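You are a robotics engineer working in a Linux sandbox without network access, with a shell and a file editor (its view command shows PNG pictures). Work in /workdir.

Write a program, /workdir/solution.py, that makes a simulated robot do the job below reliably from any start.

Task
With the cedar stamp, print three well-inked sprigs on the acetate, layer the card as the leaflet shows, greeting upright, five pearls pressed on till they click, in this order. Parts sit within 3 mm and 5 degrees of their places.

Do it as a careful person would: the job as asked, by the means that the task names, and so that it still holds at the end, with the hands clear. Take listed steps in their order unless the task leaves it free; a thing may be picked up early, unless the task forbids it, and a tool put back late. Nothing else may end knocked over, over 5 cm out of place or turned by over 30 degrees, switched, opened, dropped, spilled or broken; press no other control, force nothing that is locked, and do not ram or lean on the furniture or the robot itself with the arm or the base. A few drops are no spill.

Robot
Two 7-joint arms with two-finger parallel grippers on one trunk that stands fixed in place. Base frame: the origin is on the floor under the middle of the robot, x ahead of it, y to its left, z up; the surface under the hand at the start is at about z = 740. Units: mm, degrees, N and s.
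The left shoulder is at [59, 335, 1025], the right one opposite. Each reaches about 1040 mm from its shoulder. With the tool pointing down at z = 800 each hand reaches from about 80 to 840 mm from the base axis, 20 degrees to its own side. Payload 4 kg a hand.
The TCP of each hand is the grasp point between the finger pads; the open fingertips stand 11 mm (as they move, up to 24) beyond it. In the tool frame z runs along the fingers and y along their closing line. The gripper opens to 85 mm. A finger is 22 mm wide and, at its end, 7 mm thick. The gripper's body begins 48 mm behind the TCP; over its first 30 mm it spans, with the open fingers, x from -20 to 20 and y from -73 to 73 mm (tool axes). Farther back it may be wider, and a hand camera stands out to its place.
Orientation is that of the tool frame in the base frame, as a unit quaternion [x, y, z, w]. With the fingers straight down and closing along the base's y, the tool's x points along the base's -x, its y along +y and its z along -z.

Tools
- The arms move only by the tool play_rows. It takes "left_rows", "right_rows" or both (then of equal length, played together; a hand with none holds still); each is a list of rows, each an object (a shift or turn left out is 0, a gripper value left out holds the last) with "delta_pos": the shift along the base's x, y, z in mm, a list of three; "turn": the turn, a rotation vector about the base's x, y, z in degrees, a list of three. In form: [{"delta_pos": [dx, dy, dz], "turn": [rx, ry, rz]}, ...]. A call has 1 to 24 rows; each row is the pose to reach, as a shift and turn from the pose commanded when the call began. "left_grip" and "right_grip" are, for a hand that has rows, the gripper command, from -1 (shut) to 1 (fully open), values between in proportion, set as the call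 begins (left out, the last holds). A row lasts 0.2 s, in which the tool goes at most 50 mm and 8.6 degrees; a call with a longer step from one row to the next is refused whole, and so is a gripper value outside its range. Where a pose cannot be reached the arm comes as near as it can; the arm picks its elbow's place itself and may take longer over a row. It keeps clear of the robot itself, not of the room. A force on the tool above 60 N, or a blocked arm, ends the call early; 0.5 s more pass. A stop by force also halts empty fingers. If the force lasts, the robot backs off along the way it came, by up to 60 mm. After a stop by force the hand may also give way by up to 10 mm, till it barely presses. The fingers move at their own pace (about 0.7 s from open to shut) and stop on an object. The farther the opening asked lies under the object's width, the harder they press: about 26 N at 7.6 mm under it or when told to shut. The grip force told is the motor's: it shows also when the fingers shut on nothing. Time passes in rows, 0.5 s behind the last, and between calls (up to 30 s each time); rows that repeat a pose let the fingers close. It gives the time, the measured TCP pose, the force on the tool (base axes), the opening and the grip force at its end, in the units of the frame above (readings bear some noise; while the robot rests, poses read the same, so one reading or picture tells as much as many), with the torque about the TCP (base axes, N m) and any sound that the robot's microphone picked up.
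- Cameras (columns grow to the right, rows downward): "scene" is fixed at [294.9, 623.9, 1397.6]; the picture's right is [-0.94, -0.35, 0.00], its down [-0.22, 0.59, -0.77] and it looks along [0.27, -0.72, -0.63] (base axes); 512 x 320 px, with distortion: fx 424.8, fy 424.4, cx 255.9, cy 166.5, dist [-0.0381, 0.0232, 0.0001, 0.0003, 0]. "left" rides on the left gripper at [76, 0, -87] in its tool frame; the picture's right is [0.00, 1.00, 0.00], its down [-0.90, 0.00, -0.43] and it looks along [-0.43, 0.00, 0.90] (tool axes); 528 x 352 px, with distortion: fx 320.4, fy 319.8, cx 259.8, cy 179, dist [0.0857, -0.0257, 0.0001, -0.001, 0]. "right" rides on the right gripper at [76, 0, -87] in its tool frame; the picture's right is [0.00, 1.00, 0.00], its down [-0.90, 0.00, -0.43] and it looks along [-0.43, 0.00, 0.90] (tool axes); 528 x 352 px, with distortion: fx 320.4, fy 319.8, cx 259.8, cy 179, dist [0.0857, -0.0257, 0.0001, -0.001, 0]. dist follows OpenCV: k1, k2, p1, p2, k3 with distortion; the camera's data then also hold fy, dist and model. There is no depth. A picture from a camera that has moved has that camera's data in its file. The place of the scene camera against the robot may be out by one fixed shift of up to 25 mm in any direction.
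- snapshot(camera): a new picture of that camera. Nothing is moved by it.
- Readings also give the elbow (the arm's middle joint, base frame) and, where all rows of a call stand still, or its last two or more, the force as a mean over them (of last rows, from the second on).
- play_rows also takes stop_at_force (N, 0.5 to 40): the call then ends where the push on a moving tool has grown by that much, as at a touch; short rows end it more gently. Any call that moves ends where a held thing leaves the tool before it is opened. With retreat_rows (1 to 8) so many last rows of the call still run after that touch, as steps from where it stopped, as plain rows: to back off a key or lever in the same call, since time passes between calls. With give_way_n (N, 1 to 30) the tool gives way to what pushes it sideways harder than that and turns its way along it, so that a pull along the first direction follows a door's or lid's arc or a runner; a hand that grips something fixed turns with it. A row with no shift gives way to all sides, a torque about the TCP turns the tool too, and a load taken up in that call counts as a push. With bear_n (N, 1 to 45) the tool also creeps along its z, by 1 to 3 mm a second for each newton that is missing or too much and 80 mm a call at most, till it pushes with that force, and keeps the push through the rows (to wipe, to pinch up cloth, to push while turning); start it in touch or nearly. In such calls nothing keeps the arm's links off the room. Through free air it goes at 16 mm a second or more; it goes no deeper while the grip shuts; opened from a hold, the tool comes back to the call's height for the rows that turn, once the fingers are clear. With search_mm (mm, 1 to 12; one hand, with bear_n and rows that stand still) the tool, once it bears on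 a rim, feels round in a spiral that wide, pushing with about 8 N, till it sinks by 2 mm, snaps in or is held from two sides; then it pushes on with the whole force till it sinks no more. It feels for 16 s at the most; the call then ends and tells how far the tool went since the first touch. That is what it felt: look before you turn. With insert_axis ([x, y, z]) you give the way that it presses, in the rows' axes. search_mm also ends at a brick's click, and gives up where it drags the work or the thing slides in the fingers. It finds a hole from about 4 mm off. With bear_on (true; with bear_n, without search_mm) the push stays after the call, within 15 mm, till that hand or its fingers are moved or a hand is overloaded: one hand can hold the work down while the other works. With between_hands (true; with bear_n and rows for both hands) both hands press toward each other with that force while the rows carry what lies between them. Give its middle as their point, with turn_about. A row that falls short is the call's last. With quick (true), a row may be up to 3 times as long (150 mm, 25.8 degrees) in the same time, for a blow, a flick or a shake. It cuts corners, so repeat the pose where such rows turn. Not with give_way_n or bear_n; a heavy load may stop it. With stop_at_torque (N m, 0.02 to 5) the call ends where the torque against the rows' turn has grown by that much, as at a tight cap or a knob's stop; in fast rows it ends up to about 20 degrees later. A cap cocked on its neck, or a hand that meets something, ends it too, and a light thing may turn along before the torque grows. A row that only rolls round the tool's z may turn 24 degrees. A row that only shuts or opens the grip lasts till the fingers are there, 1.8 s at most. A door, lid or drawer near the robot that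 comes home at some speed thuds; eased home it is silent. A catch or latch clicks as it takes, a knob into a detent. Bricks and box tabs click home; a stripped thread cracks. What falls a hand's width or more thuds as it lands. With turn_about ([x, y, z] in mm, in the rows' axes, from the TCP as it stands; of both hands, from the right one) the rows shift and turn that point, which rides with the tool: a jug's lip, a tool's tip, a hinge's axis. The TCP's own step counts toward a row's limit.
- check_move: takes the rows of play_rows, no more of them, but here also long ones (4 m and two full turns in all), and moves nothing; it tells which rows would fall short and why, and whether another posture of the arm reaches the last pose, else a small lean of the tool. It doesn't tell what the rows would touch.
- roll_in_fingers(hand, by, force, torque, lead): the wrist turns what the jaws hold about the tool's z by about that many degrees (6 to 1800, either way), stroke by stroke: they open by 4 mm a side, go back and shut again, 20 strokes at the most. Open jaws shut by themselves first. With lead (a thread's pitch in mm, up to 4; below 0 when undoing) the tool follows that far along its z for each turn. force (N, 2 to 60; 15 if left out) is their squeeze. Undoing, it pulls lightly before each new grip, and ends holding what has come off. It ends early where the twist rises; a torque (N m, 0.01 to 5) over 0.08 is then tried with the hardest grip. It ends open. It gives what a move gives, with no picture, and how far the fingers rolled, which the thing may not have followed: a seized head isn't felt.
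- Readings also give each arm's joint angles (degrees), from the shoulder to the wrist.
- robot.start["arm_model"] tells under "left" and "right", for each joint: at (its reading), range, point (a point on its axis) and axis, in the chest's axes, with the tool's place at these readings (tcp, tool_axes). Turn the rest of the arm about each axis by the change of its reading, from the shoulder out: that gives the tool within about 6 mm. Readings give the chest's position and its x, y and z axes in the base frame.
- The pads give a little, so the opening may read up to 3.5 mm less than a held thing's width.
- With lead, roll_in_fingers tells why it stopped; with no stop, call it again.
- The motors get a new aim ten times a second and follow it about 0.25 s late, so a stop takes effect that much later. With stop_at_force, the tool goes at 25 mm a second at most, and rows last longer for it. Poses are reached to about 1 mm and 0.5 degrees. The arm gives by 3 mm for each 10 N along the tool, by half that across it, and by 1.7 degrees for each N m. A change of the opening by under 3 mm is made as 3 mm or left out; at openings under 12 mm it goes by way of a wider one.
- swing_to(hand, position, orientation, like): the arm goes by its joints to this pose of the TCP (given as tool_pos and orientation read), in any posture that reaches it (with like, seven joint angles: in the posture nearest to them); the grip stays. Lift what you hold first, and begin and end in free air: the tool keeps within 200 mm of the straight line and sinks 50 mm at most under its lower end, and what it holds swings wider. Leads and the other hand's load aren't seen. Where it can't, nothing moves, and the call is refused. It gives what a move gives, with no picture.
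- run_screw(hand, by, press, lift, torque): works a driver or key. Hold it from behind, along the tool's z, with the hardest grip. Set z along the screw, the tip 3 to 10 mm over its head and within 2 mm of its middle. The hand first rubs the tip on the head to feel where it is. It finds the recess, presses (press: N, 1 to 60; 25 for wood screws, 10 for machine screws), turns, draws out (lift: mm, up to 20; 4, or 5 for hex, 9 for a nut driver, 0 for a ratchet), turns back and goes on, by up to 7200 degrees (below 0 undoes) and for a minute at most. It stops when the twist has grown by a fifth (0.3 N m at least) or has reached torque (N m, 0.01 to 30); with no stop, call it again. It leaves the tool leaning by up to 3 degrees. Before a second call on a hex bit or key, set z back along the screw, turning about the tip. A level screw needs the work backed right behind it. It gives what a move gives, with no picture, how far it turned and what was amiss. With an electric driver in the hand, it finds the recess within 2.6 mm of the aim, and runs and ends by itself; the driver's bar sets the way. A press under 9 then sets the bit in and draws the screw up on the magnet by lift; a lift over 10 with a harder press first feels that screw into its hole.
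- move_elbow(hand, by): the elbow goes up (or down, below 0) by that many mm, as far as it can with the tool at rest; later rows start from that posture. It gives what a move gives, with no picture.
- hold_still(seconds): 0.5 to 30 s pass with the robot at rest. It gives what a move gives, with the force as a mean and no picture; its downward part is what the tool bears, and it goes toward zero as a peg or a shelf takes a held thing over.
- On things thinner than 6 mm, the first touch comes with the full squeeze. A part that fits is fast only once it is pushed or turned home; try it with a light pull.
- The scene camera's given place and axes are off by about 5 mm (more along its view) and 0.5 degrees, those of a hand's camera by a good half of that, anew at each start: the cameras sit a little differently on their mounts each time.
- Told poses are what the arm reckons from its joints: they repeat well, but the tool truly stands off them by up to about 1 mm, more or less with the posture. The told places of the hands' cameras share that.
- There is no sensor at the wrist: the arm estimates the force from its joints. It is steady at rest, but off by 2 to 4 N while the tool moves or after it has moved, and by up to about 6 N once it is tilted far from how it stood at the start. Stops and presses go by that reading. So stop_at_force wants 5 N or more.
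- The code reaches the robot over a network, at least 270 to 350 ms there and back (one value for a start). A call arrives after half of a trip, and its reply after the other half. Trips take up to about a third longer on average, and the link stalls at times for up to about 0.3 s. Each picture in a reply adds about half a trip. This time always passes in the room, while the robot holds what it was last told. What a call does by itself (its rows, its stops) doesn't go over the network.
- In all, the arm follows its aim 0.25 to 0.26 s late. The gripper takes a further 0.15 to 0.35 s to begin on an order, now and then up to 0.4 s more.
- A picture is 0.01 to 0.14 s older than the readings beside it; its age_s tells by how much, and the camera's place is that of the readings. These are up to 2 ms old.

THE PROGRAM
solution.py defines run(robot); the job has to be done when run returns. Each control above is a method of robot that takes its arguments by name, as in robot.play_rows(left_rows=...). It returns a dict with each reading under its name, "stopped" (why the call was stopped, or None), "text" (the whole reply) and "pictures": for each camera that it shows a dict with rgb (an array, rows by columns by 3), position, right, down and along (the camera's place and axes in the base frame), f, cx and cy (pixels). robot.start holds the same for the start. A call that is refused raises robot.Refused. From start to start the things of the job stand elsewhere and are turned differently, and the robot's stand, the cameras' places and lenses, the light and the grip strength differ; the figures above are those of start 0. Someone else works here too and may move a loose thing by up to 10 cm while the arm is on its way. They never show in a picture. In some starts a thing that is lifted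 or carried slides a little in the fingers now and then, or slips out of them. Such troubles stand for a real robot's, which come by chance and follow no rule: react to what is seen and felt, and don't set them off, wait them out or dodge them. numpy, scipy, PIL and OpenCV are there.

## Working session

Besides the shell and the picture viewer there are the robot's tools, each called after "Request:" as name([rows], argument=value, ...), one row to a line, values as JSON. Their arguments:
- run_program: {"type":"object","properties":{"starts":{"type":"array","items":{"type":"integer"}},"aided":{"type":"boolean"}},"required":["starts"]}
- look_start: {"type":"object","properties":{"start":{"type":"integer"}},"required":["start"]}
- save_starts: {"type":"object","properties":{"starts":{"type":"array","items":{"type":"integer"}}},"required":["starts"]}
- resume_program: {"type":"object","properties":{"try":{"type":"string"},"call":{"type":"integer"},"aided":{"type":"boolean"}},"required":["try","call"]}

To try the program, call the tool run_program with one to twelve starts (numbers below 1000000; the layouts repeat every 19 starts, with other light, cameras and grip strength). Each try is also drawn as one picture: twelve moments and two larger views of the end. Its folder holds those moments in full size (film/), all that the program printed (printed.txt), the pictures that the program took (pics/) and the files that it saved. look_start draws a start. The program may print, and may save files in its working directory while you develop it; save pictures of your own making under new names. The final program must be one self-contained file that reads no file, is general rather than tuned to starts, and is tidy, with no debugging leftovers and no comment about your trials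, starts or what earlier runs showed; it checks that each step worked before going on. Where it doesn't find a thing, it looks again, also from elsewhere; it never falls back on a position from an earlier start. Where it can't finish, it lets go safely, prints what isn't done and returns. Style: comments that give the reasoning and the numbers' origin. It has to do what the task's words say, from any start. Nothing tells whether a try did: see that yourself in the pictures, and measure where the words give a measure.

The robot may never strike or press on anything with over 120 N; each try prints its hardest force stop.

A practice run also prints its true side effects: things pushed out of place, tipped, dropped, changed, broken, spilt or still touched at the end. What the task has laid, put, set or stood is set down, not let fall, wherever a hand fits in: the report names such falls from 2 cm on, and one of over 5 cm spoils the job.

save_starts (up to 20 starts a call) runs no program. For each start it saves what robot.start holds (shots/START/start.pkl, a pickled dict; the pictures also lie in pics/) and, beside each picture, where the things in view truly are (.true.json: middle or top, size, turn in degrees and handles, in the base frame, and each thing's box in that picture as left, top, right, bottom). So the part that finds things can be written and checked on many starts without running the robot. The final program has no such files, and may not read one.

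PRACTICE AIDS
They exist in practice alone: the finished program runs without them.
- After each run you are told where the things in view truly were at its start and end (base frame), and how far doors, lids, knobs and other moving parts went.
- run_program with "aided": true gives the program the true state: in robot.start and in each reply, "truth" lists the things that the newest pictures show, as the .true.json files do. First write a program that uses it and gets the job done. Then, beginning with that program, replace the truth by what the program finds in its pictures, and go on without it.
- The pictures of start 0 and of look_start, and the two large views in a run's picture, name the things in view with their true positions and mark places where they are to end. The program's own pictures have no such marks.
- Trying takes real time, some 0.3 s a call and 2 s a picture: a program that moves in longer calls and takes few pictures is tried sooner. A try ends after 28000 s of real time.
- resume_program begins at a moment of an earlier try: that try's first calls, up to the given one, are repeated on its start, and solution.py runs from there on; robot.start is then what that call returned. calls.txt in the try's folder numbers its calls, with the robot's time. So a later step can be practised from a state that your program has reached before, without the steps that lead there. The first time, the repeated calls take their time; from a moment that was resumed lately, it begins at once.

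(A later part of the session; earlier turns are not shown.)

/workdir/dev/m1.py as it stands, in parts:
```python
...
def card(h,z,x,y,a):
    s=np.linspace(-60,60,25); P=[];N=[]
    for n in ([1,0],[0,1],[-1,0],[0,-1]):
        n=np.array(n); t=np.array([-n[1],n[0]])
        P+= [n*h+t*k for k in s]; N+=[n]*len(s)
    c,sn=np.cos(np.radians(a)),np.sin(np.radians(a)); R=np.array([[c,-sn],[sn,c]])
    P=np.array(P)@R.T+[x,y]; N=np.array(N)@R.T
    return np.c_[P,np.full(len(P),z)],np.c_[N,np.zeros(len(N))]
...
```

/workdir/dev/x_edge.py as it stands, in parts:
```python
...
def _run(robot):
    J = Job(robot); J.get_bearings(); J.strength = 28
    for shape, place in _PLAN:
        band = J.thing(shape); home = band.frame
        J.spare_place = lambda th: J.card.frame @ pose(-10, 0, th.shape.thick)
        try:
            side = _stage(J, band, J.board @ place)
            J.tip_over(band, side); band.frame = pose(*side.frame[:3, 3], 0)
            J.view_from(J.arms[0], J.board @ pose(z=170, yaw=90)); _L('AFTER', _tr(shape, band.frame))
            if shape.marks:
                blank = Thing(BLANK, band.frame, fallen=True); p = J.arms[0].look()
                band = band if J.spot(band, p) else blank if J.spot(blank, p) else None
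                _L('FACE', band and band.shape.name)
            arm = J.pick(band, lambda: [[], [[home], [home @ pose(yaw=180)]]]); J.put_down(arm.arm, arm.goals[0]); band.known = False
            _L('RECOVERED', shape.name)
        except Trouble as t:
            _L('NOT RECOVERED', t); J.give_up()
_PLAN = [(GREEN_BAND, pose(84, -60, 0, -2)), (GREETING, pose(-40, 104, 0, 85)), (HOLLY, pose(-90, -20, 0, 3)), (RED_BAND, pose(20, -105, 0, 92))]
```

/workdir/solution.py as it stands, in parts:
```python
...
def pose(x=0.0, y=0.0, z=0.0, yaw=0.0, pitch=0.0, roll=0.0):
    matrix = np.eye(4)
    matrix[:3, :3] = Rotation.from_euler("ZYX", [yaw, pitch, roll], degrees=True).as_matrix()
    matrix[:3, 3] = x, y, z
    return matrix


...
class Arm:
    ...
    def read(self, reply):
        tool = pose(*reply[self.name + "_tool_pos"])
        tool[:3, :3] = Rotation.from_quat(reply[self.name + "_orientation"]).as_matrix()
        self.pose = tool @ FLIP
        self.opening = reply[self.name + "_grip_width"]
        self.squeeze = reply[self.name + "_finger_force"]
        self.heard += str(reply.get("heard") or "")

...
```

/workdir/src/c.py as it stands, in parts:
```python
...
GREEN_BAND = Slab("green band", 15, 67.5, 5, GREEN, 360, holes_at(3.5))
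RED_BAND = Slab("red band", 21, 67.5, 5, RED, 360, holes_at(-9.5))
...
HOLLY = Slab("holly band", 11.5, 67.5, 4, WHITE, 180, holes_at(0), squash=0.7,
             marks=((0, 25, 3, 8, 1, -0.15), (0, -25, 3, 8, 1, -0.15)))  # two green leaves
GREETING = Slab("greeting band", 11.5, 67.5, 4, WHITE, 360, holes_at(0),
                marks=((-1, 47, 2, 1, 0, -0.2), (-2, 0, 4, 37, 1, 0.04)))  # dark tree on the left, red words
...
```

```bash
cd /workdir; sed -n 1,420p src/e.py
```

```text
# ---------------------------------------------------------------- the job

# From the leaflet, bottom layer first: x on the card, and the height of the underside.
LAYERS = [(GREEN_BAND, 52.5, 0), (RED_BAND, -46.5, 0), (WINDOW, 0, 5), (GOLD_FRAME, 0, 14),
          (HOLLY, 56, 18), (GREETING, -56, 18)]
PINS = PEGS[:2] + [(56, 0)] + PEGS[2:]  # the third is the holly's own
# The leaflet draws the sprigs at (25, +-26), turned by 127 degrees, and at (-9, 0). There the
# stamp's block would land on the window's rim. Set square to it and moved by under 3 mm, the
# block clears it by 3.7 mm, and the prints are as far apart as drawn.
SPRIGS = [(25, 23.5, -90), (-11, 0, 0), (25, -23.5, 90)]
FILM, FELT = 1, 10                      # the film's top over the window's underside; the felt's over the tin
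BOARD = 0, 0, 175, 310                  # a box round the card's middle: x, y, half x, half y
# Such boxes and their heights for what is fixed on the board: the wall along its far edge,
# the pairs of rails that the layers lie on, and the blocks of the card's nest.
FIXTURES = [(172, 0, 5, 310, 24)]
FIXTURES += [(x, y + side * 35, half, 3, RAIL_HIGH) for side in (-1, 1)
             for x, y, half in ((122, 0, 14), (-125, 0, 14), (118, -200, 18), (40, -200, 23), (-80, -200, 70))]
FIXTURES += [(a * x, b * y, half_x, half_y, CARD_THICK) for a in (-1, 1) for b in (-1, 1)
             for x, y, half_x, half_y in ((72, 40, 4, 10), (40, 72, 10, 4))]
FINGER = (0, 7), (6, 12), (20, 15), (34, 15)  # a finger's thickness at heights over its tip
HOVER = 55                              # from this far over a grip the camera sees the whole thing
OVER_PARTS, OVER_PEGS = 26, 52          # carrying heights over the board; they allow for a slide of 6 mm
BLOCKED = 30                            # a plan's cost for a finger that has no room; more than all else
MEETING = pose(470, 0, 1000, pitch=40)  # for a hand-over: there neither wrist is near its stop
LAYER_SQUEEZE = 15                      # N; the holly band begins to buckle at about 24
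# Where else to try when a hole misses its peg: rings round the aim, finer than the play.
RETRIES = [(0, 0)] * 2 + [(radius * np.cos(angle), radius * np.sin(angle))
                          for radius, count in ((0.7, 4), (1.4, 8)) for angle in np.arange(count) * 2 * np.pi / count]
# A pearl finds its pin from 1 mm off, so these tries lie on a honeycomb of 1.2 mm. It is seen
# aslant, so most of its error lies along the hand's x, which is tried first.
PEARL_RETRIES = sorted(((1.2 * i + 0.6 * (j % 2), 1.05 * j) for i in range(-3, 4) for j in range(-2, 3)),
                       key=lambda aside: np.hypot(aside[0], 1.6 * aside[1]))[:25]


@dataclass
class Plan:
    cost: float
    arm: Arm = None
    grip: np.ndarray = None   # the hand's pose in the thing's frame
    span: float = None        # the thing's width between the fingers
    opening: float = None     # of the fingers on their way down
    goals: list = None        # the poses that the thing is to be taken to


def grips_on(shape, toppled, makeshift):
    """Yields (x, y, yaw, width, cost) for the ways to take a shape from above. A makeshift
    grip, far off the middle, will do for moving a layer but not for threading it."""
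    if shape is PEARL:  # a toppled one by its flanks, or by its ends if it has rolled up against something
        step = 15 if not toppled else 90 if makeshift else 180
        for aside, yaw in itertools.product((0, -4, 4, -6, 6) if makeshift else (0,), range(0, 360, step)):
            x, y, _ = carry(pose(yaw=yaw), (aside, 0, 0))  # the pads are wider than it, which tells beside a wall
            by_ends = toppled and yaw % 180 > 0
            yield x - FLANK_MIDDLE * by_ends, y, yaw, shape.width, abs(aside) / 2 + by_ends
    elif shape is STAMP or shape is STAMP_BACK:
        for yaw in (0, 180):
            yield 0, 0, yaw, 2 * STAMP.half_y, 0
            yield 0, 0, yaw + 90, 2 * STAMP.half_x, 1
    elif shape is STAMP_SIDE:  # by the block's ends, whichever pair those are
        for yaw in (0, 180):
            yield 12, 0, yaw, 37, 0
    else:  # across a band, or across one of a frame's four rims; at the middle it hangs level
        middle = (shape.half_x + shape.window) / 2 if shape.window else 0
        alongs = (0, -9, 9, -20, 20, -32, 32, -50, 50, -62, 62)[:3 if not makeshift else 7 if shape.window else None]
        for rim, along, yaw in itertools.product(range(4 if shape.window else 1), alongs, (-90, 90)):
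            x, y, _ = carry(pose(yaw=90 * rim), (middle, along, 0))
            yield x, y, yaw + 90 * rim, shape.width, (along / 16) ** 2 + rim % 2 / 2


@functools.cache
def leaning_grips(shape, tilt, makeshift):
    """All hand poses on a shape that lies at a tilt, with their spans and costs.

    The far row is out of reach with the fingers straight down, so the hand may lean. A lean
    about the closing line keeps the pads flat on the thing. A roll is a makeshift, for a layer
    that leans on something: the pads then hold it by two opposite edges.
    """
    toppled, rough = tilt > 60, makeshift and shape.holes
    # The tips over the underside: clear of the window's rim when printing, of the top bands
    # under a pearl, and of the film. Other layers are covered over their whole edge, and of
    # a band that stands on edge, the top 8 mm.
    lifts = {STAMP: 12, STAMP_BACK: 9, STAMP_SIDE: 19, PEARL: 2, WINDOW: 2.3}
    lift = 0.5 if toppled else lifts.get(shape, -0.5 if shape.holes else shape.thick - 8)
    rolls = range(-tilt, tilt + 1, 5) if rough else (0,)
    leans = range(-40, 41, 8) if rough else range(-24, 25, 4)
    grips, spans, costs = [], [], []
    for (x, y, yaw, width, cost), lean, roll in itertools.product(grips_on(shape, toppled, makeshift), leans, rolls):
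        sine, cosine = abs(np.sin(np.radians(roll))), np.cos(np.radians(roll))
        span, depth = width * cosine + shape.thick * sine, (width * sine + shape.thick * cosine) / 2 - lift
        if lift > 0 or rough:  # it is the tips' lowest corner that is to be there
            depth -= 9 * abs(np.sin(np.radians(lean)))
        grip = pose(x, y, -shape.thick / 2, yaw, 0, roll) @ pose(z=-depth, pitch=lean) @ pose(z=tip_length(span))
        grips.append(inv(ON_ITS_SIDE) @ grip if toppled else grip)
        spans.append(span)
        costs.append(cost + abs(lean) / 12 + (min(abs(lean), 28) / 14) ** 2 + np.sqrt(abs(roll)))
    return np.array(grips), np.array(spans), np.array(costs)


@functools.cache
def pushing_poses():
    """Hand poses, and their costs, that put the shut fingers' leading corner 1.2 mm over the
    origin, to push along x. The hand leans forwards only, so that this corner is the lowest."""
    ways = list(itertools.product((0, -4, 4, -8, 8), range(0, 25, 4), (0, 180)))
    return (np.array([pose(0, y, 1.2, 0, lean) @ pose(-9, 0, tip_length(0), yaw) for y, lean, yaw in ways]),
            np.array([abs(y) / 4 + lean / 8 for y, lean, _ in ways]))


def finger_points(hands, openings):
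    """For each hand pose, points through both fingers; too close for a peg to pass between."""
    x, side, out, up = np.array([(x, side, share * thick, height) for x in np.linspace(-10, 10, 5) for side in (-1, 1)
                                 for share in (0, 0.5, 1) for height, thick in FINGER]).T
    openings = np.reshape(openings, (-1, 1))
    points = np.stack(np.broadcast_arrays(x, side * (openings / 2 + out), up - tip_length(openings)), -1)
    return points @ hands[:, :3, :3].transpose(0, 2, 1) + hands[:, None, :3, 3]


def any_turn(frame, after=np.eye(4)):
    """Choices of goals for a pearl, whose turn does not matter."""
    return [[frame @ pose(yaw=yaw) @ after] for yaw in range(0, 360, 15)]


class Job:
    def __init__(self, robot):
        self.arms, self.refused = [Arm(robot, "left"), Arm(robot, "right")], robot.Refused
        self.card = Thing(CARD, pose(620, 0, 740 + BOARD_THICK + CARD_THICK))  # only where to look first
        self.board = shifted(self.card.frame, z=-CARD_THICK)  # its top, under the card's nest
        self.things = [self.card]
        self.strength = None  # the hardest squeeze, known from the first grip on the stamp
        self.snags = []       # where fingertips have come down on something
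        self.label = None     # the picture on the held stamp
        self.first_hold = None
        self.to_do = ["the sprigs"] + [f"the {shape.name}" for shape, *_ in LAYERS] + ["the pearls"]

    def run(self):
        self.get_bearings()
        self.print_sprigs()
        self.done()
        seats = {}
        for shape, x, level in LAYERS:
            seats[shape] = self.lay(shape, x, level)
            self.done()
        self.set_pearls(seats[HOLLY])
        self.done()

    def done(self):
        print("done:", self.to_do.pop(0))

    # ---- looking

    def over_board(self, height):
        return self.board[2, 3] + height

    def floor(self, points, others=()):
        """The height, under points, of the table, the board and these things on them."""
        heights = self.over_board(np.where(in_box(carry(inv(self.board), points), *BOARD), 0, -BOARD_THICK))
        for other in others:
            local, top = carry(inv(levelled(other.footing)), points), other.footing[2, 3]
            if other.shape is WINDOW:
                heights = np.maximum(heights, (top - WINDOW.thick + FILM) * in_box(local, 0, 0, 50, 50))
            heights = np.maximum(heights, (top + FELT * (other.shape is PAD)) * other.shape.face(local))
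        return heights

    def others(self, thing):
        return [other for other in self.things if other.known and other is not thing]

    def spare_place(self, thing):
        """Where to lay a thing down for a better grip. Once the window is on the card, the board
        is flat and free where that lay; before, there is only the thing's own place, if any."""
        window = self.thing(WINDOW)
        if f"the {WINDOW.name}" in self.to_do:
            return thing.home
        return levelled(window.home, self.floor(window.home[:3, 3]) + thing.shape.thick)

    def thing(self, shape):
        return next(thing for thing in self.things if thing.shape is shape)

    def pearls(self):
        return [thing for thing in self.things if thing.shape is PEARL]

    def take_over(self, arm):
        """One arm works at a time; the other waits at its side."""
        for other in self.arms:
            if other is not arm:
                other.park()

    def view_from(self, arm, station):
        self.take_over(arm)
        arm.travel(station, self.over_board(100), 85)
        return arm.look()

    def get_bearings(self):
        for arm in self.arms:
            arm.unfold()
        views = []
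        for arm in self.arms:  # two pictures of each half of the table
            pair = [self.view_from(arm, pose(620, arm.side * 200, 980, arm.side * 90)),
                    self.view_from(arm, pose(640, arm.side * 150, 980, 180, 10))]
            arm.camera.learn_wood(pair, carry(self.board, grid(*BOARD[2:], 3)))
            views += pair
        if not any(self.spot(self.card, picture) for picture in views[::-1]):
            self.search(self.card)
        for arm in self.arms[::-1]:
            self.calibrate_on_card(arm)
        for shape in [STAMP, PAD] + [layer[0] for layer in LAYERS] + [PEARL] * len(PINS):
            thing = Thing(shape, self.board)
            self.things.append(thing)
            if not any(self.spot(thing, picture) for picture in views):
                with contextlib.suppress(Trouble):  # it may come into view once others are gone
                    self.search(thing)

    def calibrate_on_card(self, arm):
        """The cameras sit several mm off their told places. Four views of the pegs give that
        error, a touch gives the card's height, and the pictures give its printed notes."""
        for height in (100, 115):
            pictures, fits = [], []
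            self.board = levelled(self.card.frame, self.over_board(0))
            for yaw in (270, 180, 90, 30):
                picture = self.view_from(arm, self.board @ pose(z=CARD_THICK + height, yaw=arm.side * yaw) @ pose(8))
                for fit in itertools.islice(recognise(picture, self.card, self.floor), 1):
                    pictures.append(picture)
                    fits.append(fit)
            if len(fits) < 3:
                self.search(self.card)
                continue
            over = levelled(fits[-1].frame) @ pose(z=tip_length(0), yaw=arm.side * 90)
            arm.move(shifted(over, z=45), opening=0)
            arm.move(shifted(over, z=18))  # along its view a camera may be out by 10 mm and more
            if arm.lower(shifted(over, z=-26)):
                raise Trouble("the card is not where it was seen")
            top = arm.pose[2, 3] - tip_length(0)
            arm.rise(70, 25)
            card = calibrate(pictures, fits, top)
            if card.match > 0.75:
                self.card.frame, self.board = card.frame, shifted(card.frame, z=-CARD_THICK)
                frames = [fit_outline([picture], CARD, card.frame, [1, 1, 1, 0.1, 0.1, 1], (2, 1.5, 1)).frame
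                          for picture in pictures]
                arm.camera.notes = Pattern.learn(pictures, frames, 58, 62, 11)
                return
        raise Trouble(f"the {arm.name} camera cannot make out the card's pegs")

    def spot(self, thing, picture, seen=0.6):
        """Updates a thing's pose from a picture; False if the picture does not show it."""
        unmoved = thing.known and not thing.toppled and refine([picture], thing.shape, thing.frame, seen, thing.fallen)
        floor = functools.partial(self.floor, others=self.others(thing) if thing.fallen else ())
        fits = [unmoved] if unmoved else recognise(picture, thing, floor, seen)
        fits = (fit for fit in fits if self.may_be(thing, picture, fit))
        if thing.shape is PEARL:  # they are all alike
            fits = sorted(fits, key=lambda fit: gap(fit.frame, thing.frame)[0])
        for fit in fits:
            thing.frame, thing.known = fit.frame, True
            if thing.fallen and thing.shape.holes:  # one picture tells its distance poorly, but the floor limits that
                feet = carry(fit.frame, corners(thing.shape.half_x, thing.shape.half_y, -thing.shape.thick))
                thing.frame = picture.at_height(fit.frame, fit.frame[2, 3] + max(0, *(self.floor(feet) - feet[:, 2])))
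            return True
        return False

    def may_be(self, thing, picture, fit):
        """It must not be another of its kind, nor drawn on the leaflet, which stands from 40 mm
        behind the board. What has little to tell it by counts only near where the thing fell, and a
        side must stand free, or it is the flank of something else."""
        if isinstance(thing.shape, Side):
            beside = carry(fit.frame, corners(7, 0, 0))
            if (beside[:, 2] - self.floor(beside, self.others(thing))).min() < 10:
                return False
        middle = pose(z=-thing.shape.thick / 2)  # those of two pearls that touch are 16 mm apart
        others = [other.frame @ middle for other in self.others(thing) if other.shape is thing.shape]
        vague = thing.shape is BLANK or isinstance(thing.shape, Side) or thing.shape is PEARL and fit.match < 0.72
        return (all(gap(picture.at_height(fit.frame @ middle, other[2, 3]), other)[0] > 12 for other in others)
                and (thing is self.card or (inv(self.board) @ fit.frame)[0, 3] < BOARD[2] + 40)
                and not (vague and gap(fit.frame, thing.frame)[0] > 150))

    def look_closer(self, thing, pictures):
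        """One picture leaves a thing's height unsure by 4 mm; two from different heights tell it."""
        if thing.shape.holes:
            fit = fit_outline(pictures, thing.shape, thing.frame, [4, 4, 5, 4, 4, 2], (3, 1.5, 1, 1))
            fit = fit if fit.match > 0.65 else None
        else:
            fit = refine(pictures if thing.fallen else pictures[-1:], thing.shape, thing.frame, 0.2, thing.fallen)
        thing.known = bool(fit)
        if fit:
            thing.frame = levelled(fit.frame) if tilt_of(fit.frame) < 1.5 else fit.frame
        return thing.known

    def search(self, thing):
        """Looks along the table, first near where a thing was last, then from the other side."""
        thing.known = False
        x, middle, z = self.board[:3, 3] + (0, 0, 180)
        for turn in (90, 270):
            for y in sorted(middle + np.arange(-440, 441, 110), key=lambda y: abs(y - thing.frame[1, 3])):
                arm = self.arms[int(y < 0)]
                station = pose(x, y, z, arm.side * turn)
                if np.isfinite(arm.strain(station)) and self.spot(thing, self.view_from(arm, station)):
                    return
        raise Lost(f"the {thing.shape.name} is nowhere to be seen")

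    def view_of(self, thing):
        """A close picture from right over a thing, which is measured in it."""
        for _ in range(3):
            stations = [(arm, shifted(pose(yaw=arm.side * yaw), *thing.frame[:3, 3] + 75 * UP))
                        for arm in self.arms for yaw in (90, 180)]
            arm, station = min(stations, key=lambda choice: choice[0].posture(choice[1])[0])
            expected, picture = thing.frame, self.view_from(arm, station)
            if not self.spot(thing, picture, 0.45):
                self.search(thing)
            elif gap(expected, thing.frame)[0] < 15:
                return picture
        raise Trouble(f"the {thing.shape.name} cannot be seen from close by")

    def track_card(self, picture):
        """The card has 1 mm of play in its nest, so its notes are read anew before each step.
        If they show further off, the board has been nudged, and all on it has gone along."""
        expected, fits = levelled(self.card.frame), []
        for x, y, _ in sorted(grid(28, 28, 4).reshape(-1, 3), key=norm):
            fits.append(picture.camera.notes.fit([picture], shifted(expected, x, y), [2, 2, 1, 0.1, 0.1, 1]))
            if fits[-1].match > 0.25:  # one stave matches only a fifth of the next
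                break
        fit = max(fits, key=lambda fit: fit.seen)
        if fit.seen <= 0.06:
            return False
        if gap(expected, fit.frame)[0] > 4:
            nudge = levelled(fit.frame, expected[2, 3]) @ inv(expected)
            self.board = nudge @ self.board
            for thing in self.things:
                thing.frame = nudge @ thing.frame
        self.card.frame = fit.frame
        return True

    def measure_hold(self, arm, picture):
        """Updates the held thing's pose in the hand; False if it cannot be made out."""
        shape, fits = arm.held.shape, []
        # The pads leave it free to slide along x and z and to turn about y.
        middle = pose(z=3 - tip_length(arm.opening))
        for x, z, pitch in itertools.product((0, -6, 6), (0, -5), (0, -7, 7, -15, 15)):
            guess = picture.hand @ middle @ pose(x, 0, z, 0, pitch) @ inv(middle) @ arm.hold
            if shape is STAMP:
                fit = self.label.fit([picture], guess, [3, 1, 3, 1, 3, 2])
            elif shape is PEARL:
                fit = fit_outline([picture], shape, guess, [2, 2, 0.7, 0.3, 0.3, 0.1], (3, 1.5, 1))
            else:  # one picture tells its height worse than the two before the grip did
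                fit = fit_outline([picture], replace(shape, half_x=shape.half_x - shape.squash / 2), guess,
                                  [4, 3, 0.3, 2, 3, 3], (4, 2, 1, 1), inv(arm.hold) @ middle)
            if fit.seen > 0.2 and fit.match > 0.6:  # a slide has to be borne out clearly
                fits.append((fit.match - 0.15 * bool(x or z or pitch), fit.frame))
                if fits[-1][0] > 0.7:
                    break
        if fits:
            arm.hold = inv(picture.hand) @ max(fits, key=lambda scored: scored[0])[1]
        return bool(fits)

    # ---- taking and putting down

    def plan(self, thing, choices, makeshift=False):
        """The best arm and grip for a thing. Each choice is a list of poses to take it to."""
        grips, spans, costs = leaning_grips(thing.shape, 5 * round(tilt_of(thing.frame) / 5), makeshift)
        frame = thing.frame if tilt_of(thing.frame) > 4 else levelled(thing.frame)
        hands = frame @ grips
        # A roll must bring the hand nearer to upright, or one tip would stay above the edge.
        costs = np.where(abs(hands[:, 2, 1]) < abs(grips[:, :2, 1] @ frame[2, :2]) + 0.02, costs, np.inf)
        # The fingers come down 6 mm off its sides, or 2.5 mm where there is no room for that.
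        # The stamp's length is less sure when it lies on its side.
        openings, skyline = np.array([spans + 12, spans + 5]) + 7 * (thing.shape is STAMP_SIDE), self.skyline(thing)
        crowding = np.array([self.crowding(skyline, hands, opening) + rank for rank, opening in enumerate(openings)])
        best = Plan(np.inf)
        for arm in self.arms:
            taking = costs + crowding.min(0) + np.maximum(arm.strain(hands), arm.strain(shifted(hands, z=HOVER)))
            for goals in choices:
                total = taking + sum(arm.strain(shifted(goal @ grips, z=25)) for goal in goals)
                if thing.shape is PEARL and not thing.toppled:  # with the camera over the card, to read its notes
                    eyes = goals[0] @ grips @ arm.camera.on_hand
                    total = total + norm(eyes[:, :2, 3] - self.card.frame[:2, 3], axis=1) / 60
                k = total.argmin()
                if total[k] < best.cost:
                    best = Plan(total[k], arm, grips[k], spans[k], openings[crowding[:, k].argmin(), k], goals)
        return best

    def skyline(self, thing):
        """Returns a function that gives the height of all but this thing under points near it."""
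        half, middle = 180, thing.frame[:3, 3]
        points = grid(half, half, 1) + middle
        on_board, on_card = carry(inv(self.board), points), carry(inv(self.card.frame), points)
        heights = self.floor(points, self.others(thing))
        for *box, height in FIXTURES:
            heights = np.maximum(heights, self.over_board(height) * in_box(on_board, *box))
        for x, y in PEGS:
            heights[in_box(on_card, x, y, PEG_RADIUS, PEG_RADIUS)] = self.over_board(CARD_THICK + PIN_TOP)
        heights = cv2.dilate(heights, np.ones((4, 4)), anchor=(1, 1))  # 1.5 mm to spare

        def under(places):
            cells = (places - middle + half).astype(int).clip(0, 2 * half)
            return heights[cells[..., 0], cells[..., 1]]

        return under

    def crowding(self, skyline, hands, openings):
        """Costs, by hand pose, for fingers that would come down on something else."""
        fingers = finger_points(hands, openings)
        under, between = skyline(fingers), self.floor((hands @ pose(z=-tip_length(0)))[:, None, :3, 3])
        sunk = (under - fingers[..., 2]) * (under > between + 1)  # close_on keeps them off the floor between them
        blocked = sunk > 3  # up to that, a tip may stand on a rail and still get a grip
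        snagged = sum((norm((fingers - snag)[..., :2], axis=2) < 3).any(1) for snag in self.snags)
        return BLOCKED * (blocked.any(1) + blocked.mean(1)) + sunk.max(1).clip(0, 3) + 3 * snagged

    def push_clear(self, thing, limit):
        """Pushes a hemmed-in thing by one edge, with shut fingers, to where they fit round it.
        Returns False if it has no free way, or if that would cost more than a limit."""
        shape, skyline = thing.shape, self.skyline(thing)
        sole = carry(thing.frame, grid(shape.half_x - 3, shape.half_y - 3, 1.5, -shape.thick))
        aslant = abs(thing.frame[2, 0]) > 0.3  # a band that lies so is pushed by an end, along its lower edge
        if aslant:
            sole = sole[sole[..., 2] < sole[..., 2].mean()]
        support, bottom = skyline(sole).max(), sole[..., 2].min()
        if abs(bottom - support) > 6:  # it leans on something, or hangs on a peg
            return False
        origin = shifted(thing.frame, z=support - bottom) if aslant else levelled(thing.frame, support + shape.thick)
        best, (pushers, costs) = Plan(limit), pushing_poses()
        for side, length in itertools.product((1, 3) if aslant else range(4), (25, 55, 85)):
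            foot = levelled(origin, support) @ pose(yaw=90 * side) @ pose(-(shape.half_x, shape.half_y)[side % 2] - 6)
            steps = [pose(*(step * foot[:3, 0])) for step in range(0, length + 6, 5)]
            thing.frame = goal = steps[-2] @ origin
```

```bash
cd /workdir; sed -n 420,891p src/e.py
```

```text
            thing.frame = goal = steps[-2] @ origin
            highest = max(skyline(carry(step, sole)).max() for step in steps)
            if highest > support or self.floor(goal[:3, 3]) < min(support, self.over_board(0)):
                continue
            pushing = (costs + self.plan(thing, [[goal]], True).cost + length / 40
                       + np.max([self.crowding(skyline, step @ foot @ pushers, 0) for step in steps], 0))
            for arm in self.arms:
                total = pushing + arm.strain(shifted(foot @ pushers, z=HOVER)) + arm.strain(steps[-1] @ foot @ pushers)
                if total.min() < best.cost:
                    start = foot @ pushers[total.argmin()]
                    best = Plan(total.min(), arm, goals=[start, steps[-1] @ start, goal])
        thing.frame = origin
        if best.arm:
            arm, (start, end, thing.frame) = best.arm, best.goals
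            self.take_over(arm)
            arm.travel(shifted(start, z=30), self.over_board(80), 0)
            arm.lower(start, 1.5)
            arm.settle(start, tolerance=1.5)
            arm.lower(end, 3, 12)
            arm.rise(HOVER)
        return bool(best.arm)

    def flatten(self, band, plan):
        """A band that is propped against pegs would rear up in a grip. When its upper edge is
        pressed down instead, its foot slides away and it comes to lie flat."""
        arm, shape, slope = plan.arm, band.shape, band.frame[2, 0]
        along = carry(plan.grip, (0, 0, -tip_length(plan.span)))[1]  # there no peg is in the way
        edge = carry(band.frame, (np.copysign(shape.half_x, slope), along, -shape.thick / 2))
        touch = shifted(arm.pose, *(edge - carry(arm.pose, (0, 0, -tip_length(0)))))
        arm.move(shifted(touch, z=40), opening=0)
        arm.lower(shifted(touch, z=CARD_THICK - shape.width * abs(slope)), 2)
        arm.rise(HOVER)
        band.known = False

    def pick(self, thing, aims):
        """Takes a thing and lifts it a little. Returns the plan that it went by.

        aims() gives lists of choices for the thing as it lies. All but the first are detours,
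        worth taking only to get round a blocked grip or the end of the arm's reach.
        """
        shape = thing.shape
        trusted = isinstance(shape, Side)  # a side is hidden from some grips; there the grip is its check
        for attempt in range(12):
            if not thing.known:
                self.search(thing)
            plans = [self.plan(thing, choices, rank > 0) for rank, choices in enumerate(aims())]
            plan = plans[np.argmin([plan.cost + 8 * rank for rank, plan in enumerate(plans)])]
            if not plan.arm:
                raise Trouble(f"the {shape.name} lies out of reach")
            arm, expected = plan.arm, thing.frame
            self.take_over(arm)
            arm.travel(shifted(expected @ plan.grip, z=HOVER), self.over_board(80), plan.opening)
            pictures = [arm.look()]
            if thing.toppled and attempt > 2:  # from some sides it looks upright, so it is not judged anew for ever
                self.look_closer(thing, pictures)
            else:
                thing.known = self.spot(thing, pictures[0], 0.45) or trusted
            if not thing.known or (np.array(gap(expected, thing.frame)) > (10, 25 if thing.toppled else 10)).any():
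                continue
            slides = shape.holes or shape is STAMP
            if plan.cost > BLOCKED / 2 and slides and self.push_clear(thing, min(plan.cost, BLOCKED)):
                continue
            if shape.holes and shape is not BLANK and tilt_of(thing.frame) > 35 and attempt < 5:
                self.flatten(thing, plan)
                continue
            free = arm.lower(shifted(thing.frame @ plan.grip, z=min(shape.thick + 12, 20)), 3)
            if free and (self.look_closer(thing, pictures + [arm.look()]) or trusted) and self.close_on(thing, plan):
                arm.rise(12, 4)
                return plan
            if thing.known:
                tips = [(0, side * (plan.opening / 2 + 4), -tip_length(plan.opening)) for side in (-1, 1)]
                self.snags.extend(carry(thing.frame @ plan.grip, tips))
            thing.known &= not trusted
            arm.rise(HOVER)
        raise Trouble(f"the {shape.name} could not be gripped")

    def close_on(self, thing, plan):
        """The last 18 mm down, and the grip. False if the fingers meet something, or miss."""
        shape, arm, target = thing.shape, plan.arm, thing.frame @ plan.grip
        tips = carry(target, corners(9, plan.span / 2, -tip_length(plan.span)))
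        target = shifted(target, z=max(0, *(self.floor(tips) + 0.5 - tips[:, 2])))
        if not arm.settle(shifted(target, z=min(shape.thick + 6, 18)), tolerance=0.8):
            return False
        arm.lower(target, 1.5)
        if arm.pose[2, 3] - target[2, 3] > 2:  # a tip may stand on a rail, but not on the thing
            return False
        if not arm.take(plan.span, LAYER_SQUEEZE / self.strength if shape.holes else 1):
            arm.grip(plan.opening)
            return False
        arm.held, arm.hold = thing, inv(arm.pose) @ thing.frame
        thing.home = thing.frame if thing.home is None else thing.home
        self.strength = self.strength or arm.squeeze
        return True

    def bring(self, arm, frame, clearance):
        """Carries the held thing to a pose, with its underside that far over the board."""
        target = frame @ inv(arm.hold)
        arm.travel(target, target[2, 3] + self.over_board(clearance) + arm.held.shape.thick - frame[2, 3])

    def put_down(self, arm, frame, clearance=OVER_PEGS):
        """Feels for the floor from 14 mm up, as the thing may have slid down in the fingers."""
        thing = arm.held
        self.bring(arm, shifted(frame, z=14), clearance)
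        arm.lower(shifted(frame @ inv(arm.hold), z=-9))
        arm.let_go(12)
        arm.rise(HOVER)
        thing.frame = frame

    def set_right(self, thing):
        """A fallen thing that is nowhere to be seen may show another of its faces."""
        for shape in other_faces(thing.shape) if thing.fallen else ():
            face = Thing(shape, thing.frame, fallen=True)
            try:
                if shape is BLANK:
                    self.turn_over(face)
                else:
                    self.tip_over(thing, face)
            except Lost:
                continue
            except Dropped as trouble:
                print(trouble)
            thing.frame = pose(*face.frame[:3, 3], yaw_of(thing.frame))
            return
        raise Lost(f"the {thing.shape.name} is nowhere to be seen")

    def tip_over(self, thing, side):
        """Takes a thing as it lies, and sets it down in a free place, tipped past its balance."""
        shape, place = side.shape, shifted(self.spare_place(thing), z=-thing.shape.thick)
        if thing.shape in (GREEN_BAND, RED_BAND):  # their own places are rails; the card is flat and still free
            place = self.card.frame @ pose(-10)

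        def choices(pitch):
            lowest = carry(pose(pitch=pitch), corners(shape.half_x, 0, -shape.thick))[:, 2].min()
            return [[levelled(place) @ pose(0, 0, -lowest, yaw, pitch) @ pose(yaw=turn)]
                    for yaw in range(0, 360, 30 if thing.shape is STAMP else 180)
                    for turn in range(0, 360, shape.period)]

        plan = self.pick(side, lambda: [[], *map(choices, shape.tips)])
        self.put_down(plan.arm, plan.goals[0])

    def turn_over(self, blank):
        """A band that has landed face down is held up between the arms. The other hand takes
        it from the other side, a finger's width further along, and lays it down face up."""
        giver = self.pick(blank, lambda: [[], [[]]]).arm
        taker = next(arm for arm in self.arms if arm is not giver)
        lean = np.degrees(np.arctan(giver.hold[2, 1] / giver.hold[0, 1]))  # of the band in the fingers
        giver.rise(120, 25)
        giver.travel(MEETING @ pose(yaw=giver.side * 90, pitch=90 + lean), 0)
        face = giver.pose @ giver.hold @ pose(z=-BLANK.thick, pitch=180)
        along = carry(inv(giver.hold), (0, 0, -tip_length(giver.opening)))[1]
        target = MEETING @ pose(yaw=taker.side * 90, pitch=90)
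        target[:3, 3] = carry(face, (0, along - np.copysign(36, along), -BLANK.thick / 2))
        # The tips go 10 mm past its middle, which allows for a slant and for both arms' errors.
        target = target @ pose(z=tip_length(BLANK.width) - 10)
        taker.travel(target @ pose(z=60), 0, BLANK.width + 24)
        taker.lower(target, 3)
        if taker.take(giver.opening, LAYER_SQUEEZE / self.strength):
            taker.held, taker.hold = blank, inv(taker.pose) @ face
            holder, idle = taker, giver
        else:
            holder, idle = giver, taker
        idle.held = None
        idle.grip(BLANK.width + 24)
        idle.move(idle.pose @ pose(z=60))
        idle.park()
        gone = self.thing(WINDOW if holder.side > 0 else GOLD_FRAME)  # its place, on that arm's side, is free by now
        hand = levelled(gone.home) @ pose(z=tip_length(BLANK.width) - gone.shape.thick, yaw=holder.side * 90)
        self.put_down(holder, hand @ pose(-holder.hold[0, 3]) @ holder.hold)

    def give_up(self):
        """Sets down whatever is held, right where it is, and takes the hands away."""
        for arm in self.arms:
            with contextlib.suppress(Trouble, self.refused):
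                if arm.held:
                    arm.lower(shifted(arm.pose, z=-70), 2)
                    arm.let_go()
                    arm.rise(HOVER)
            with contextlib.suppress(self.refused):
                arm.park()

    # ---- printing

    def print_sprigs(self):
        places = [pose(x, y, FILM - WINDOW.thick, yaw) for x, y, yaw in SPRIGS]
        for _ in range(2):
            self.stamp_at([place @ pose(z=STAMP.thick) for place in places])
            picture = self.view_of(self.thing(WINDOW))
            places = [place for place in places if not shows_print(picture, self.thing(WINDOW).frame @ place)]
            if not places:
                return
        raise Trouble("the stamp leaves no print")

    def stamp_at(self, places):
        """Inks the stamp afresh for each place on the window, prints there, and puts it back."""
        stamp, window, pad = self.thing(STAMP), self.thing(WINDOW), self.thing(PAD)

        def aims():
            home = [stamp.frame if stamp.home is None else stamp.home]
            sprigs = [] if stamp.fallen else [window.frame @ place for place in places]
            return [[home + sprigs], [home + sprigs[:1]]]

        for _ in range(10):
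            for thing in (window, pad):
                if not thing.known:
                    self.search(thing)
            try:
                arm = self.pick(stamp, aims).arm
                # After a fall it may sit askew in the fingers, so it is first put back.
                if not stamp.fallen and self.learn_label(arm):
                    while places and self.ink(arm, pad) and self.press_sprig(arm, window, places[0]):
                        places.pop(0)
                self.put_down(arm, stamp.home, OVER_PARTS)
                stamp.fallen = False
                if not places:
                    return
            except Dropped as trouble:
                print(trouble)
            except Lost:
                self.set_right(stamp)
        raise Trouble("the stamp could not be brought to print")

    def learn_label(self, arm):
        """Measures the stamp in the hand, and keeps its top's picture to notice any sliding."""
        picture = arm.look()
        fit = drawn_sprig().fit([picture], picture.hand @ arm.hold, [2, 2, 3, 0.7, 0.7, 2])
        if fit.seen < 0.45:
            return False
        arm.hold = self.first_hold = inv(picture.hand) @ fit.frame
        self.label = Pattern.learn([picture], [fit.frame], 18, 14, 9)
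        return True

    def aim_stamp(self, arm, thing, place):
        """Brings the stamp to 6 mm over a pose on a thing, looking there and on the way. Returns
        the hand's pose at contact, or None if the thing is gone or the stamp has slid too far."""
        def contact(height=0):
            return shifted(thing.frame @ place @ inv(arm.hold), z=height)

        for _ in range(4):
            if not np.isfinite(arm.strain(contact())):
                return None
            self.bring(arm, shifted(thing.frame @ place, z=16), OVER_PARTS)
            moved = self.look_past_stamp(arm, thing)
            if moved < 8 and arm.settle(contact(6), tolerance=0.6):
                moved = self.look_past_stamp(arm, thing)
                if moved < 2:
                    return contact()
            if np.isinf(moved):
                return None
        return None

    def look_past_stamp(self, arm, thing):
        """Measures the held stamp and the thing under it. Returns how far that lies from where
        it was taken to be (mm or degrees); infinitely far if either is not as it should be."""
        expected, picture = thing.frame, arm.look()
        if not self.measure_hold(arm, picture) or max(gap(self.first_hold, arm.hold)) > 3.5:
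            return np.inf
        picture.hide(carry(picture.hand @ arm.hold, corners(21, 19, 0, -STAMP.thick)))
        thing.known = self.spot(thing, picture, 0.3)
        return max(gap(expected, thing.frame)) if thing.known else np.inf

    def stamping_force(self):
        """Firm, but short of the 0.6 of their squeeze at which the stamp begins to slide in the fingers."""
        return min(15, 0.53 * self.strength)

    def ink(self, arm, pad):
        """Ink builds up dab by dab, and four fill the die; from 8 N on the force hardly matters."""
        top = FELT + STAMP.thick
        turns = [pose(z=top, yaw=yaw) for yaw in (0, 90, 180, 270)]
        place = min(turns, key=lambda place: arm.strain(pad.frame @ place @ inv(arm.hold))
                    + abs(arm.coordinates(pad.frame @ place @ inv(arm.hold))[5] - arm.coordinates(arm.pose)[5]) / 180)
        contact = self.aim_stamp(arm, pad, place)
        if contact is None:
            return False
        for along in (-9, -3, 3, 9):
            dab = shifted(contact, *(along * pad.frame[:3, 1]))
            arm.move(shifted(dab, z=5))
            if arm.lower(shifted(dab, z=-9)) or arm.pose[2, 3] - dab[2, 3] > 4:
                pad.known = False
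                return False
            arm.bear(self.stamping_force(), 1.6)
            arm.rise(10, 7)
        return True

    def press_sprig(self, arm, window, place):
        """One print: straight down, a steady press of some seconds, and straight up."""
        contact = self.aim_stamp(arm, window, place)
        if contact is None:
            return False
        arm.settle(shifted(contact, z=6), tolerance=0.6)
        if arm.lower(shifted(contact, z=-9)) or arm.pose[2, 3] - contact[2, 3] > 3.5:  # not on the film
            window.known = False
            return False
        arm.bear(self.stamping_force(), 4.8)
        arm.rise(22, 4)
        return True

    # ---- layers

    def lay(self, shape, x, level):
        """Puts a layer on its pegs. Returns its pose on the card, as both show in one picture."""
        thing, place = self.thing(shape), pose(x, 0, level + shape.thick)

        def aims():
            spare, tilt = self.spare_place(thing), tilt_of(thing.frame)
            leans = (0, -tilt, tilt) if tilt > 15 else (0,)  # held by two edges, it is let go aslant
            ways = [] if spare is None else itertools.product((0, 180), leans)
            return [[[self.card.frame @ place]], [[spare @ pose(yaw=yaw, pitch=lean)] for yaw, lean in ways]]

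        for _ in range(8):
            try:
                plan = self.pick(thing, aims)
                arm, goal, origin = plan.arm, plan.goals[0], thing.frame
                if gap(goal, self.card.frame @ place)[0] > 20:
                    self.put_down(arm, goal)
                elif not self.thread(arm, x, level):
                    self.put_down(arm, origin, OVER_PEGS + 30)  # a frame that has tipped hangs that much lower
                else:
                    arm.let_go()
                    if self.is_seated(arm, thing, place):
                        return inv(self.card.frame) @ thing.frame
                    thing.fallen = True
            except Dropped as trouble:
                print(trouble)
            except Lost:
                self.set_right(thing)
        raise Trouble(f"the {shape.name} does not go down on its pegs")

    def thread(self, arm, x, level):
        """Lowers the held layer over its pegs. A hole that is more than its play off catches on
        the peg's shoulder; the layer is then lifted, measured again and tried a little aside."""
        shape = arm.held.shape

        def at(z, aside=(0, 0)):
            return self.card.frame @ pose(x + aside[0], aside[1], z + shape.thick)

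        def height():
            return (inv(self.card.frame) @ arm.pose @ arm.hold)[2, 3] - shape.thick

        self.bring(arm, at(PIN_TOP + 6), OVER_PEGS)
        for aside in RETRIES:
            picture = arm.look()
            if not (self.measure_hold(arm, picture) and self.track_card(picture)):
                return False
            to_hand, holes = inv(arm.hold), carry(arm.hold, [(*hole, 0) for hole in shape.holes])
            arm.settle(at(PIN_TOP + 4, aside) @ to_hand, holes, 1)
            if arm.lower(at(SHOULDER + 2.5, aside) @ to_hand):
                arm.settle(at(SHOULDER + 2.5, aside) @ to_hand, holes)
                arm.lower(at(SHOULDER - 4, aside) @ to_hand, 0.8)
                if height() < SHOULDER - 2 and self.hangs_level(arm):
                    arm.lower(shifted(arm.pose, z=level - 2 - height()))
                    if height() < level + 10:  # a fingertip may land first; the pegs guide the rest
                        return True
            arm.rise(PIN_TOP + 6 - height(), 3)
        return False

    def hangs_level(self, arm):
        """A layer that catches at one end tips in the fingers before the arm feels it."""
        self.measure_hold(arm, arm.look())
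        return np.ptp(carry(arm.pose @ arm.hold, [(*hole, 0) for hole in arm.held.shape.holes])[:, 2]) < 2.8

    def is_seated(self, arm, thing, place):
        """Looks twice on the way up. The task allows 3 mm; no corner may be off by more than 2.5."""
        pictures = []
        for _ in range(2):
            arm.rise(HOVER / 2)
            pictures.append(arm.look())
        self.track_card(pictures[-1])
        goal = thing.frame = self.card.frame @ place
        points = corners(thing.shape.half_x, 56, 0)
        return self.look_closer(thing, pictures) and abs(carry(thing.frame, points) - carry(goal, points)).max() < 2.5

    # ---- pearls

    def set_pearls(self, holly):
        """Presses a pearl onto each peg, and one onto the pin of the holly band, whose pose on the card is given."""
        # The pin that is hardest to reach comes first, and gets the handiest pearl.
        places = [pose(*((x, y) if y else holly[:2, 3]), SHOULDER + PEARL_HIGH)
                  for x, y in sorted(PINS, key=lambda pin: (-pin[0], pin[1]))]
        bare, loose, failed = list(places), self.pearls(), []
        while bare and len(failed) < 4:
            place = bare.pop(0)
            choices = any_turn(self.card.frame @ place)
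            pearl = min(loose, key=lambda thing: (thing in failed, not thing.known, self.plan(thing, choices).cost))
            try:
                self.set_pearl(pearl, place)
                loose.remove(pearl)
            except Trouble as trouble:  # it may be knocked over, or hemmed in by others, so it comes again last
                print(trouble)
                self.give_up()
                pearl.fallen = True
                failed.append(pearl)
                bare.append(place)
        # A last look, from high enough to leave the hand well clear of the card.
        picture = self.view_from(self.arms[1], self.board @ pose(z=170, yaw=-90))
        missing = sum(colour_share(picture, PEARL, carry(self.card.frame @ place, grid(4, 4, 1, -PEARL_RADIUS))) < 0.4
                      for place in places)
        if missing:
            raise Trouble(f"{missing} of the pearls are not on")

    def set_pearl(self, pearl, place):
        spare = self.spare_place(pearl)

        def aims():
            if not pearl.toppled:
                return [any_turn(self.card.frame @ place), any_turn(spare)]
            # Let go within 30 degrees of upright, it rights itself. Else it is laid handier first.
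            return [any_turn(spare, pose(pitch=-tilt)) for tilt in (15, 30)] + [any_turn(spare, ON_ITS_SIDE)]

        for _ in range(10):
            try:
                plan = self.pick(pearl, aims)
                arm, goal = plan.arm, plan.goals[0]
                if gap(goal, spare)[0] > 20:
                    origin = pearl.frame
                    if self.press_pearl(arm, place @ pose(yaw=yaw_of(goal) - yaw_of(self.card.frame))):
                        arm.let_go()
                        arm.rise(HOVER)
                        pearl.frame = self.card.frame @ place
                        return
                    goal = origin
                self.put_down(arm, goal)
                pearl.known, pearl.fallen = False, True
            except Dropped as trouble:
                print(trouble)
                for other in self.pearls():  # it may have hit one, or lie against it and hide its outline
                    other.fallen = True
        raise Trouble("a pearl does not click onto its pin")

    def press_pearl(self, arm, place):
        """A pearl slides freely over its pin and clicks at 6 to 10 N. Off centre it stands on
        the pin's tip, 8 mm higher; it is then tried a little aside."""
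        rise = PIN_TOP - SHOULDER

        def hand_at(height, aside=(0, 0)):
            hand = self.card.frame @ pose(z=height) @ place @ inv(arm.hold)
            return shifted(hand, *carry(pose(yaw=yaw_of(hand)), (*aside, 0)))

        self.bring(arm, self.card.frame @ pose(z=rise + 12) @ place, OVER_PEGS)
        for aside in PEARL_RETRIES:
            if abs(arm.opening - PEARL.width) > 1.2:  # it has slid down to its dome, or sits askew
                return False
            picture = arm.look()
            self.measure_hold(arm, picture)
            self.track_card(picture)
            arm.settle(hand_at(rise + 6, aside), [arm.hold[:3, 3]])
            arm.heard = ""
            arm.lower(hand_at(-2, aside), 0.8)
            height = arm.pose[2, 3] - hand_at(0)[2, 3]
            if height < rise / 2 and self.clicks(arm):
                return True
            arm.rise(hand_at(rise + 8)[2, 3] - arm.pose[2, 3], 4)
            if not rise / 2 <= height <= rise + 2.5:  # it is not held as it was thought to be
                return False
        return False

    @staticmethod
    def clicks(arm):
        """Presses ever harder until the pearl is heard to snap on; the arm gives 0.5 mm for each N."""
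        for force in (13, 19, 26):
            arm.lower(shifted(arm.pose, z=-force * 0.8), force / 22, force)
            if "snap" in arm.heard or "click" in arm.heard:
                return True
        return False


def run(robot):
    job = Job(robot)
    try:
        job.run()
    except Exception as trouble:  # whatever the cause, the hands must let go safely
        print(f"{trouble}; not done: {', '.join(job.to_do)}")
        job.give_up()
```

```bash
cd /workdir; python - <<'E'
s=open('dev/x_edge.py').read()
s=s.replace("        J.spare_place = lambda th: J.card.frame @ pose(-10, 0, th.shape.thick)\n","")
s+="\nJob.spare_place = lambda s, th: s.card.frame @ pose(-10, 0, th.shape.thick)\n"
s=s.replace("_PLAN = [(GREEN_BAND, pose(84, -60, 0, -2)), (GREETING, pose(-40, 104, 0, 85)), (HOLLY, pose(-90, -20, 0, 3)), (RED_BAND, pose(20, -105, 0, 92))]","_PLAN = [(GREEN_BAND, pose(84, -60, 0, -2)), (GREETING, pose(-40, 104, 0, 85)), (RED_BAND, pose(20, -105, 0, 92))]")
open('dev/x_edge.py','w').write(s)
E
./build.sh dev; cat dev/x_edge.py >> solution.py; tail -25 solution.py; grep -n "class Side" -A45 src/c.py; grep -n "def other_faces" -A16 src/c.py
```

```text
1944 solution.py
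    th = Thing(edge, Sd); T.held, T.hold = th, inv(T.pose) @ Sd
    G.held = None; G.grip(sh.width + 24); G.move(G.pose @ pose(z=70)); G.park()
    goal = min((levelled(place, place[2, 3] + edge.thick) @ pose(yaw=y) for y in (0, 180)), key=lambda f: T.strain(f @ inv(T.hold)))
    J.put_down(T, goal)
    band.known, band.fallen, band.frame = False, True, levelled(goal)
    _L('STAGED', sh.name, _tr(sh, goal)); return Thing(edge, band.frame, fallen=True)
def _run(robot):
    J = Job(robot); J.get_bearings(); J.strength = 28
    for shape, place in _PLAN:
        band = J.thing(shape); home = band.frame
        try:
            side = _stage(J, band, J.board @ place)
            J.tip_over(band, side); band.frame = pose(*side.frame[:3, 3], 0)
            J.view_from(J.arms[0], J.board @ pose(z=170, yaw=90)); _L('AFTER', _tr(shape, band.frame))
            if shape.marks:
                blank = Thing(BLANK, band.frame, fallen=True); p = J.arms[0].look()
                band = band if J.spot(band, p) else blank if J.spot(blank, p) else None
                _L('FACE', band and band.shape.name)
            arm = J.pick(band, lambda: [[], [[home], [home @ pose(yaw=180)]]]); J.put_down(arm.arm, arm.goals[0]); band.known = False
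            _L('RECOVERED', shape.name)
        except Trouble as t:
            _L('NOT RECOVERED', t); J.give_up()
_PLAN = [(GREEN_BAND, pose(84, -60, 0, -2)), (GREETING, pose(-40, 104, 0, 85)), (RED_BAND, pose(20, -105, 0, 92))]

Job.spare_place = lambda s, th: s.card.frame @ pose(-10, 0, th.shape.thick)
126:class Side(Slab):
127-    """What shows of a thing that has landed on a side, or on its back."""
128-    tips: tuple = ()  # pitches, the better first, from which it falls over when it is let go
129-
130-
131-def holes_at(x):
132-    return (x, 56), (x, -56)
133-
134-
135-CARD = Card("card back", 67.5, 67.5, CARD_THICK, PAPER, 90)
136-GREEN_BAND = Slab("green band", 15, 67.5, 5, GREEN, 360, holes_at(3.5))
137-RED_BAND = Slab("red band", 21, 67.5, 5, RED, 360, holes_at(-9.5))
138-WINDOW = Slab("acetate window", 67.5, 67.5, 9, WHITE, 90, tuple(PEGS), 47.25)
139-GOLD_FRAME = Slab("gold frame", 67.5, 67.5, 4, GOLD, 90, tuple(PEGS), 47.25)
140-HOLLY = Slab("holly band", 11.5, 67.5, 4, WHITE, 180, holes_at(0), squash=0.7,
141-             marks=((0, 25, 3, 8, 1, -0.15), (0, -25, 3, 8, 1, -0.15)))  # two green leaves
142-GREETING = Slab("greeting band", 11.5, 67.5, 4, WHITE, 360, holes_at(0),
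143-                marks=((-1, 47, 2, 1, 0, -0.2), (-2, 0, 4, 37, 1, 0.04)))  # dark tree on the left, red words
144-BLANK = Slab("blank band", 11.5, 67.5, 4, WHITE, 180, holes_at(0))  # either of these two, face down
145-STAMP = Slab("stamp", 20, 18, 23.7, (), 360)
146-PAD = Slab("ink pad", 34, 48, 5, DARK, 180)  # the tin, which is its outline; the felt stands on that
147-PEARL = Pearl("pearl", PEARL_RADIUS, PEARL_RADIUS, PEARL_HIGH, RED, 1)
148-# A toppled pearl, dome towards -x, in a level frame on top of the middle of its flank.
149-FLANK_MIDDLE = 3  # from the middle of its length
150-ON_ITS_SIDE = pose(-FLANK_MIDDLE, 0, -PEARL_RADIUS, pitch=-90) @ pose(z=PEARL_RADIUS)
151-# The rubber's edge, with the block towards +x, at the mean of its sizes on a long and a short
152-# side; and the rubber's face. The stamp is balanced at 55 to 60 degrees from flat.
153-STAMP_SIDE = Side("stamp on its side", 1.3, 16.5, 36.5, RUBBER, 360, tips=(-72, -50))
154-STAMP_BACK = Side("stamp on its back", 17.5, 15.5, STAMP.thick, RUBBER, 180, tips=(-72,))
155-
156-
157-def other_faces(shape):
158-    """How else a thing may look after a fall. A band on its edge is balanced at 10 degrees."""
159-    if shape is STAMP:
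160-        return [STAMP_SIDE, STAMP_BACK]
161-    edge = Side(f"{shape.name} on its edge", shape.thick / 2, shape.half_y, 2 * shape.half_x, shape.colour, 180,
162-                tips=(22,))
163-    return [] if shape.window else [BLANK, edge] if shape.marks else [edge]
164-
165-
166-@dataclass(eq=False)
167-class Thing:
168-    shape: Slab
169-    frame: np.ndarray     # where it was last seen
170-    known: bool = False
171-    fallen: bool = False  # it may lean, or lie on top of something
157:def other_faces(shape):
158-    """How else a thing may look after a fall. A band on its edge is balanced at 10 degrees."""
159-    if shape is STAMP:
160-        return [STAMP_SIDE, STAMP_BACK]
161-    edge = Side(f"{shape.name} on its edge", shape.thick / 2, shape.half_y, 2 * shape.half_x, shape.colour, 180,
162-                tips=(22,))
163-    return [] if shape.window else [BLANK, edge] if shape.marks else [edge]
164-
165-
166-@dataclass(eq=False)
167-class Thing:
168-    shape: Slab
169-    frame: np.ndarray     # where it was last seen
170-    known: bool = False
171-    fallen: bool = False  # it may lean, or lie on top of something
172-    home: np.ndarray = None  # where it was first taken from
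173-
```

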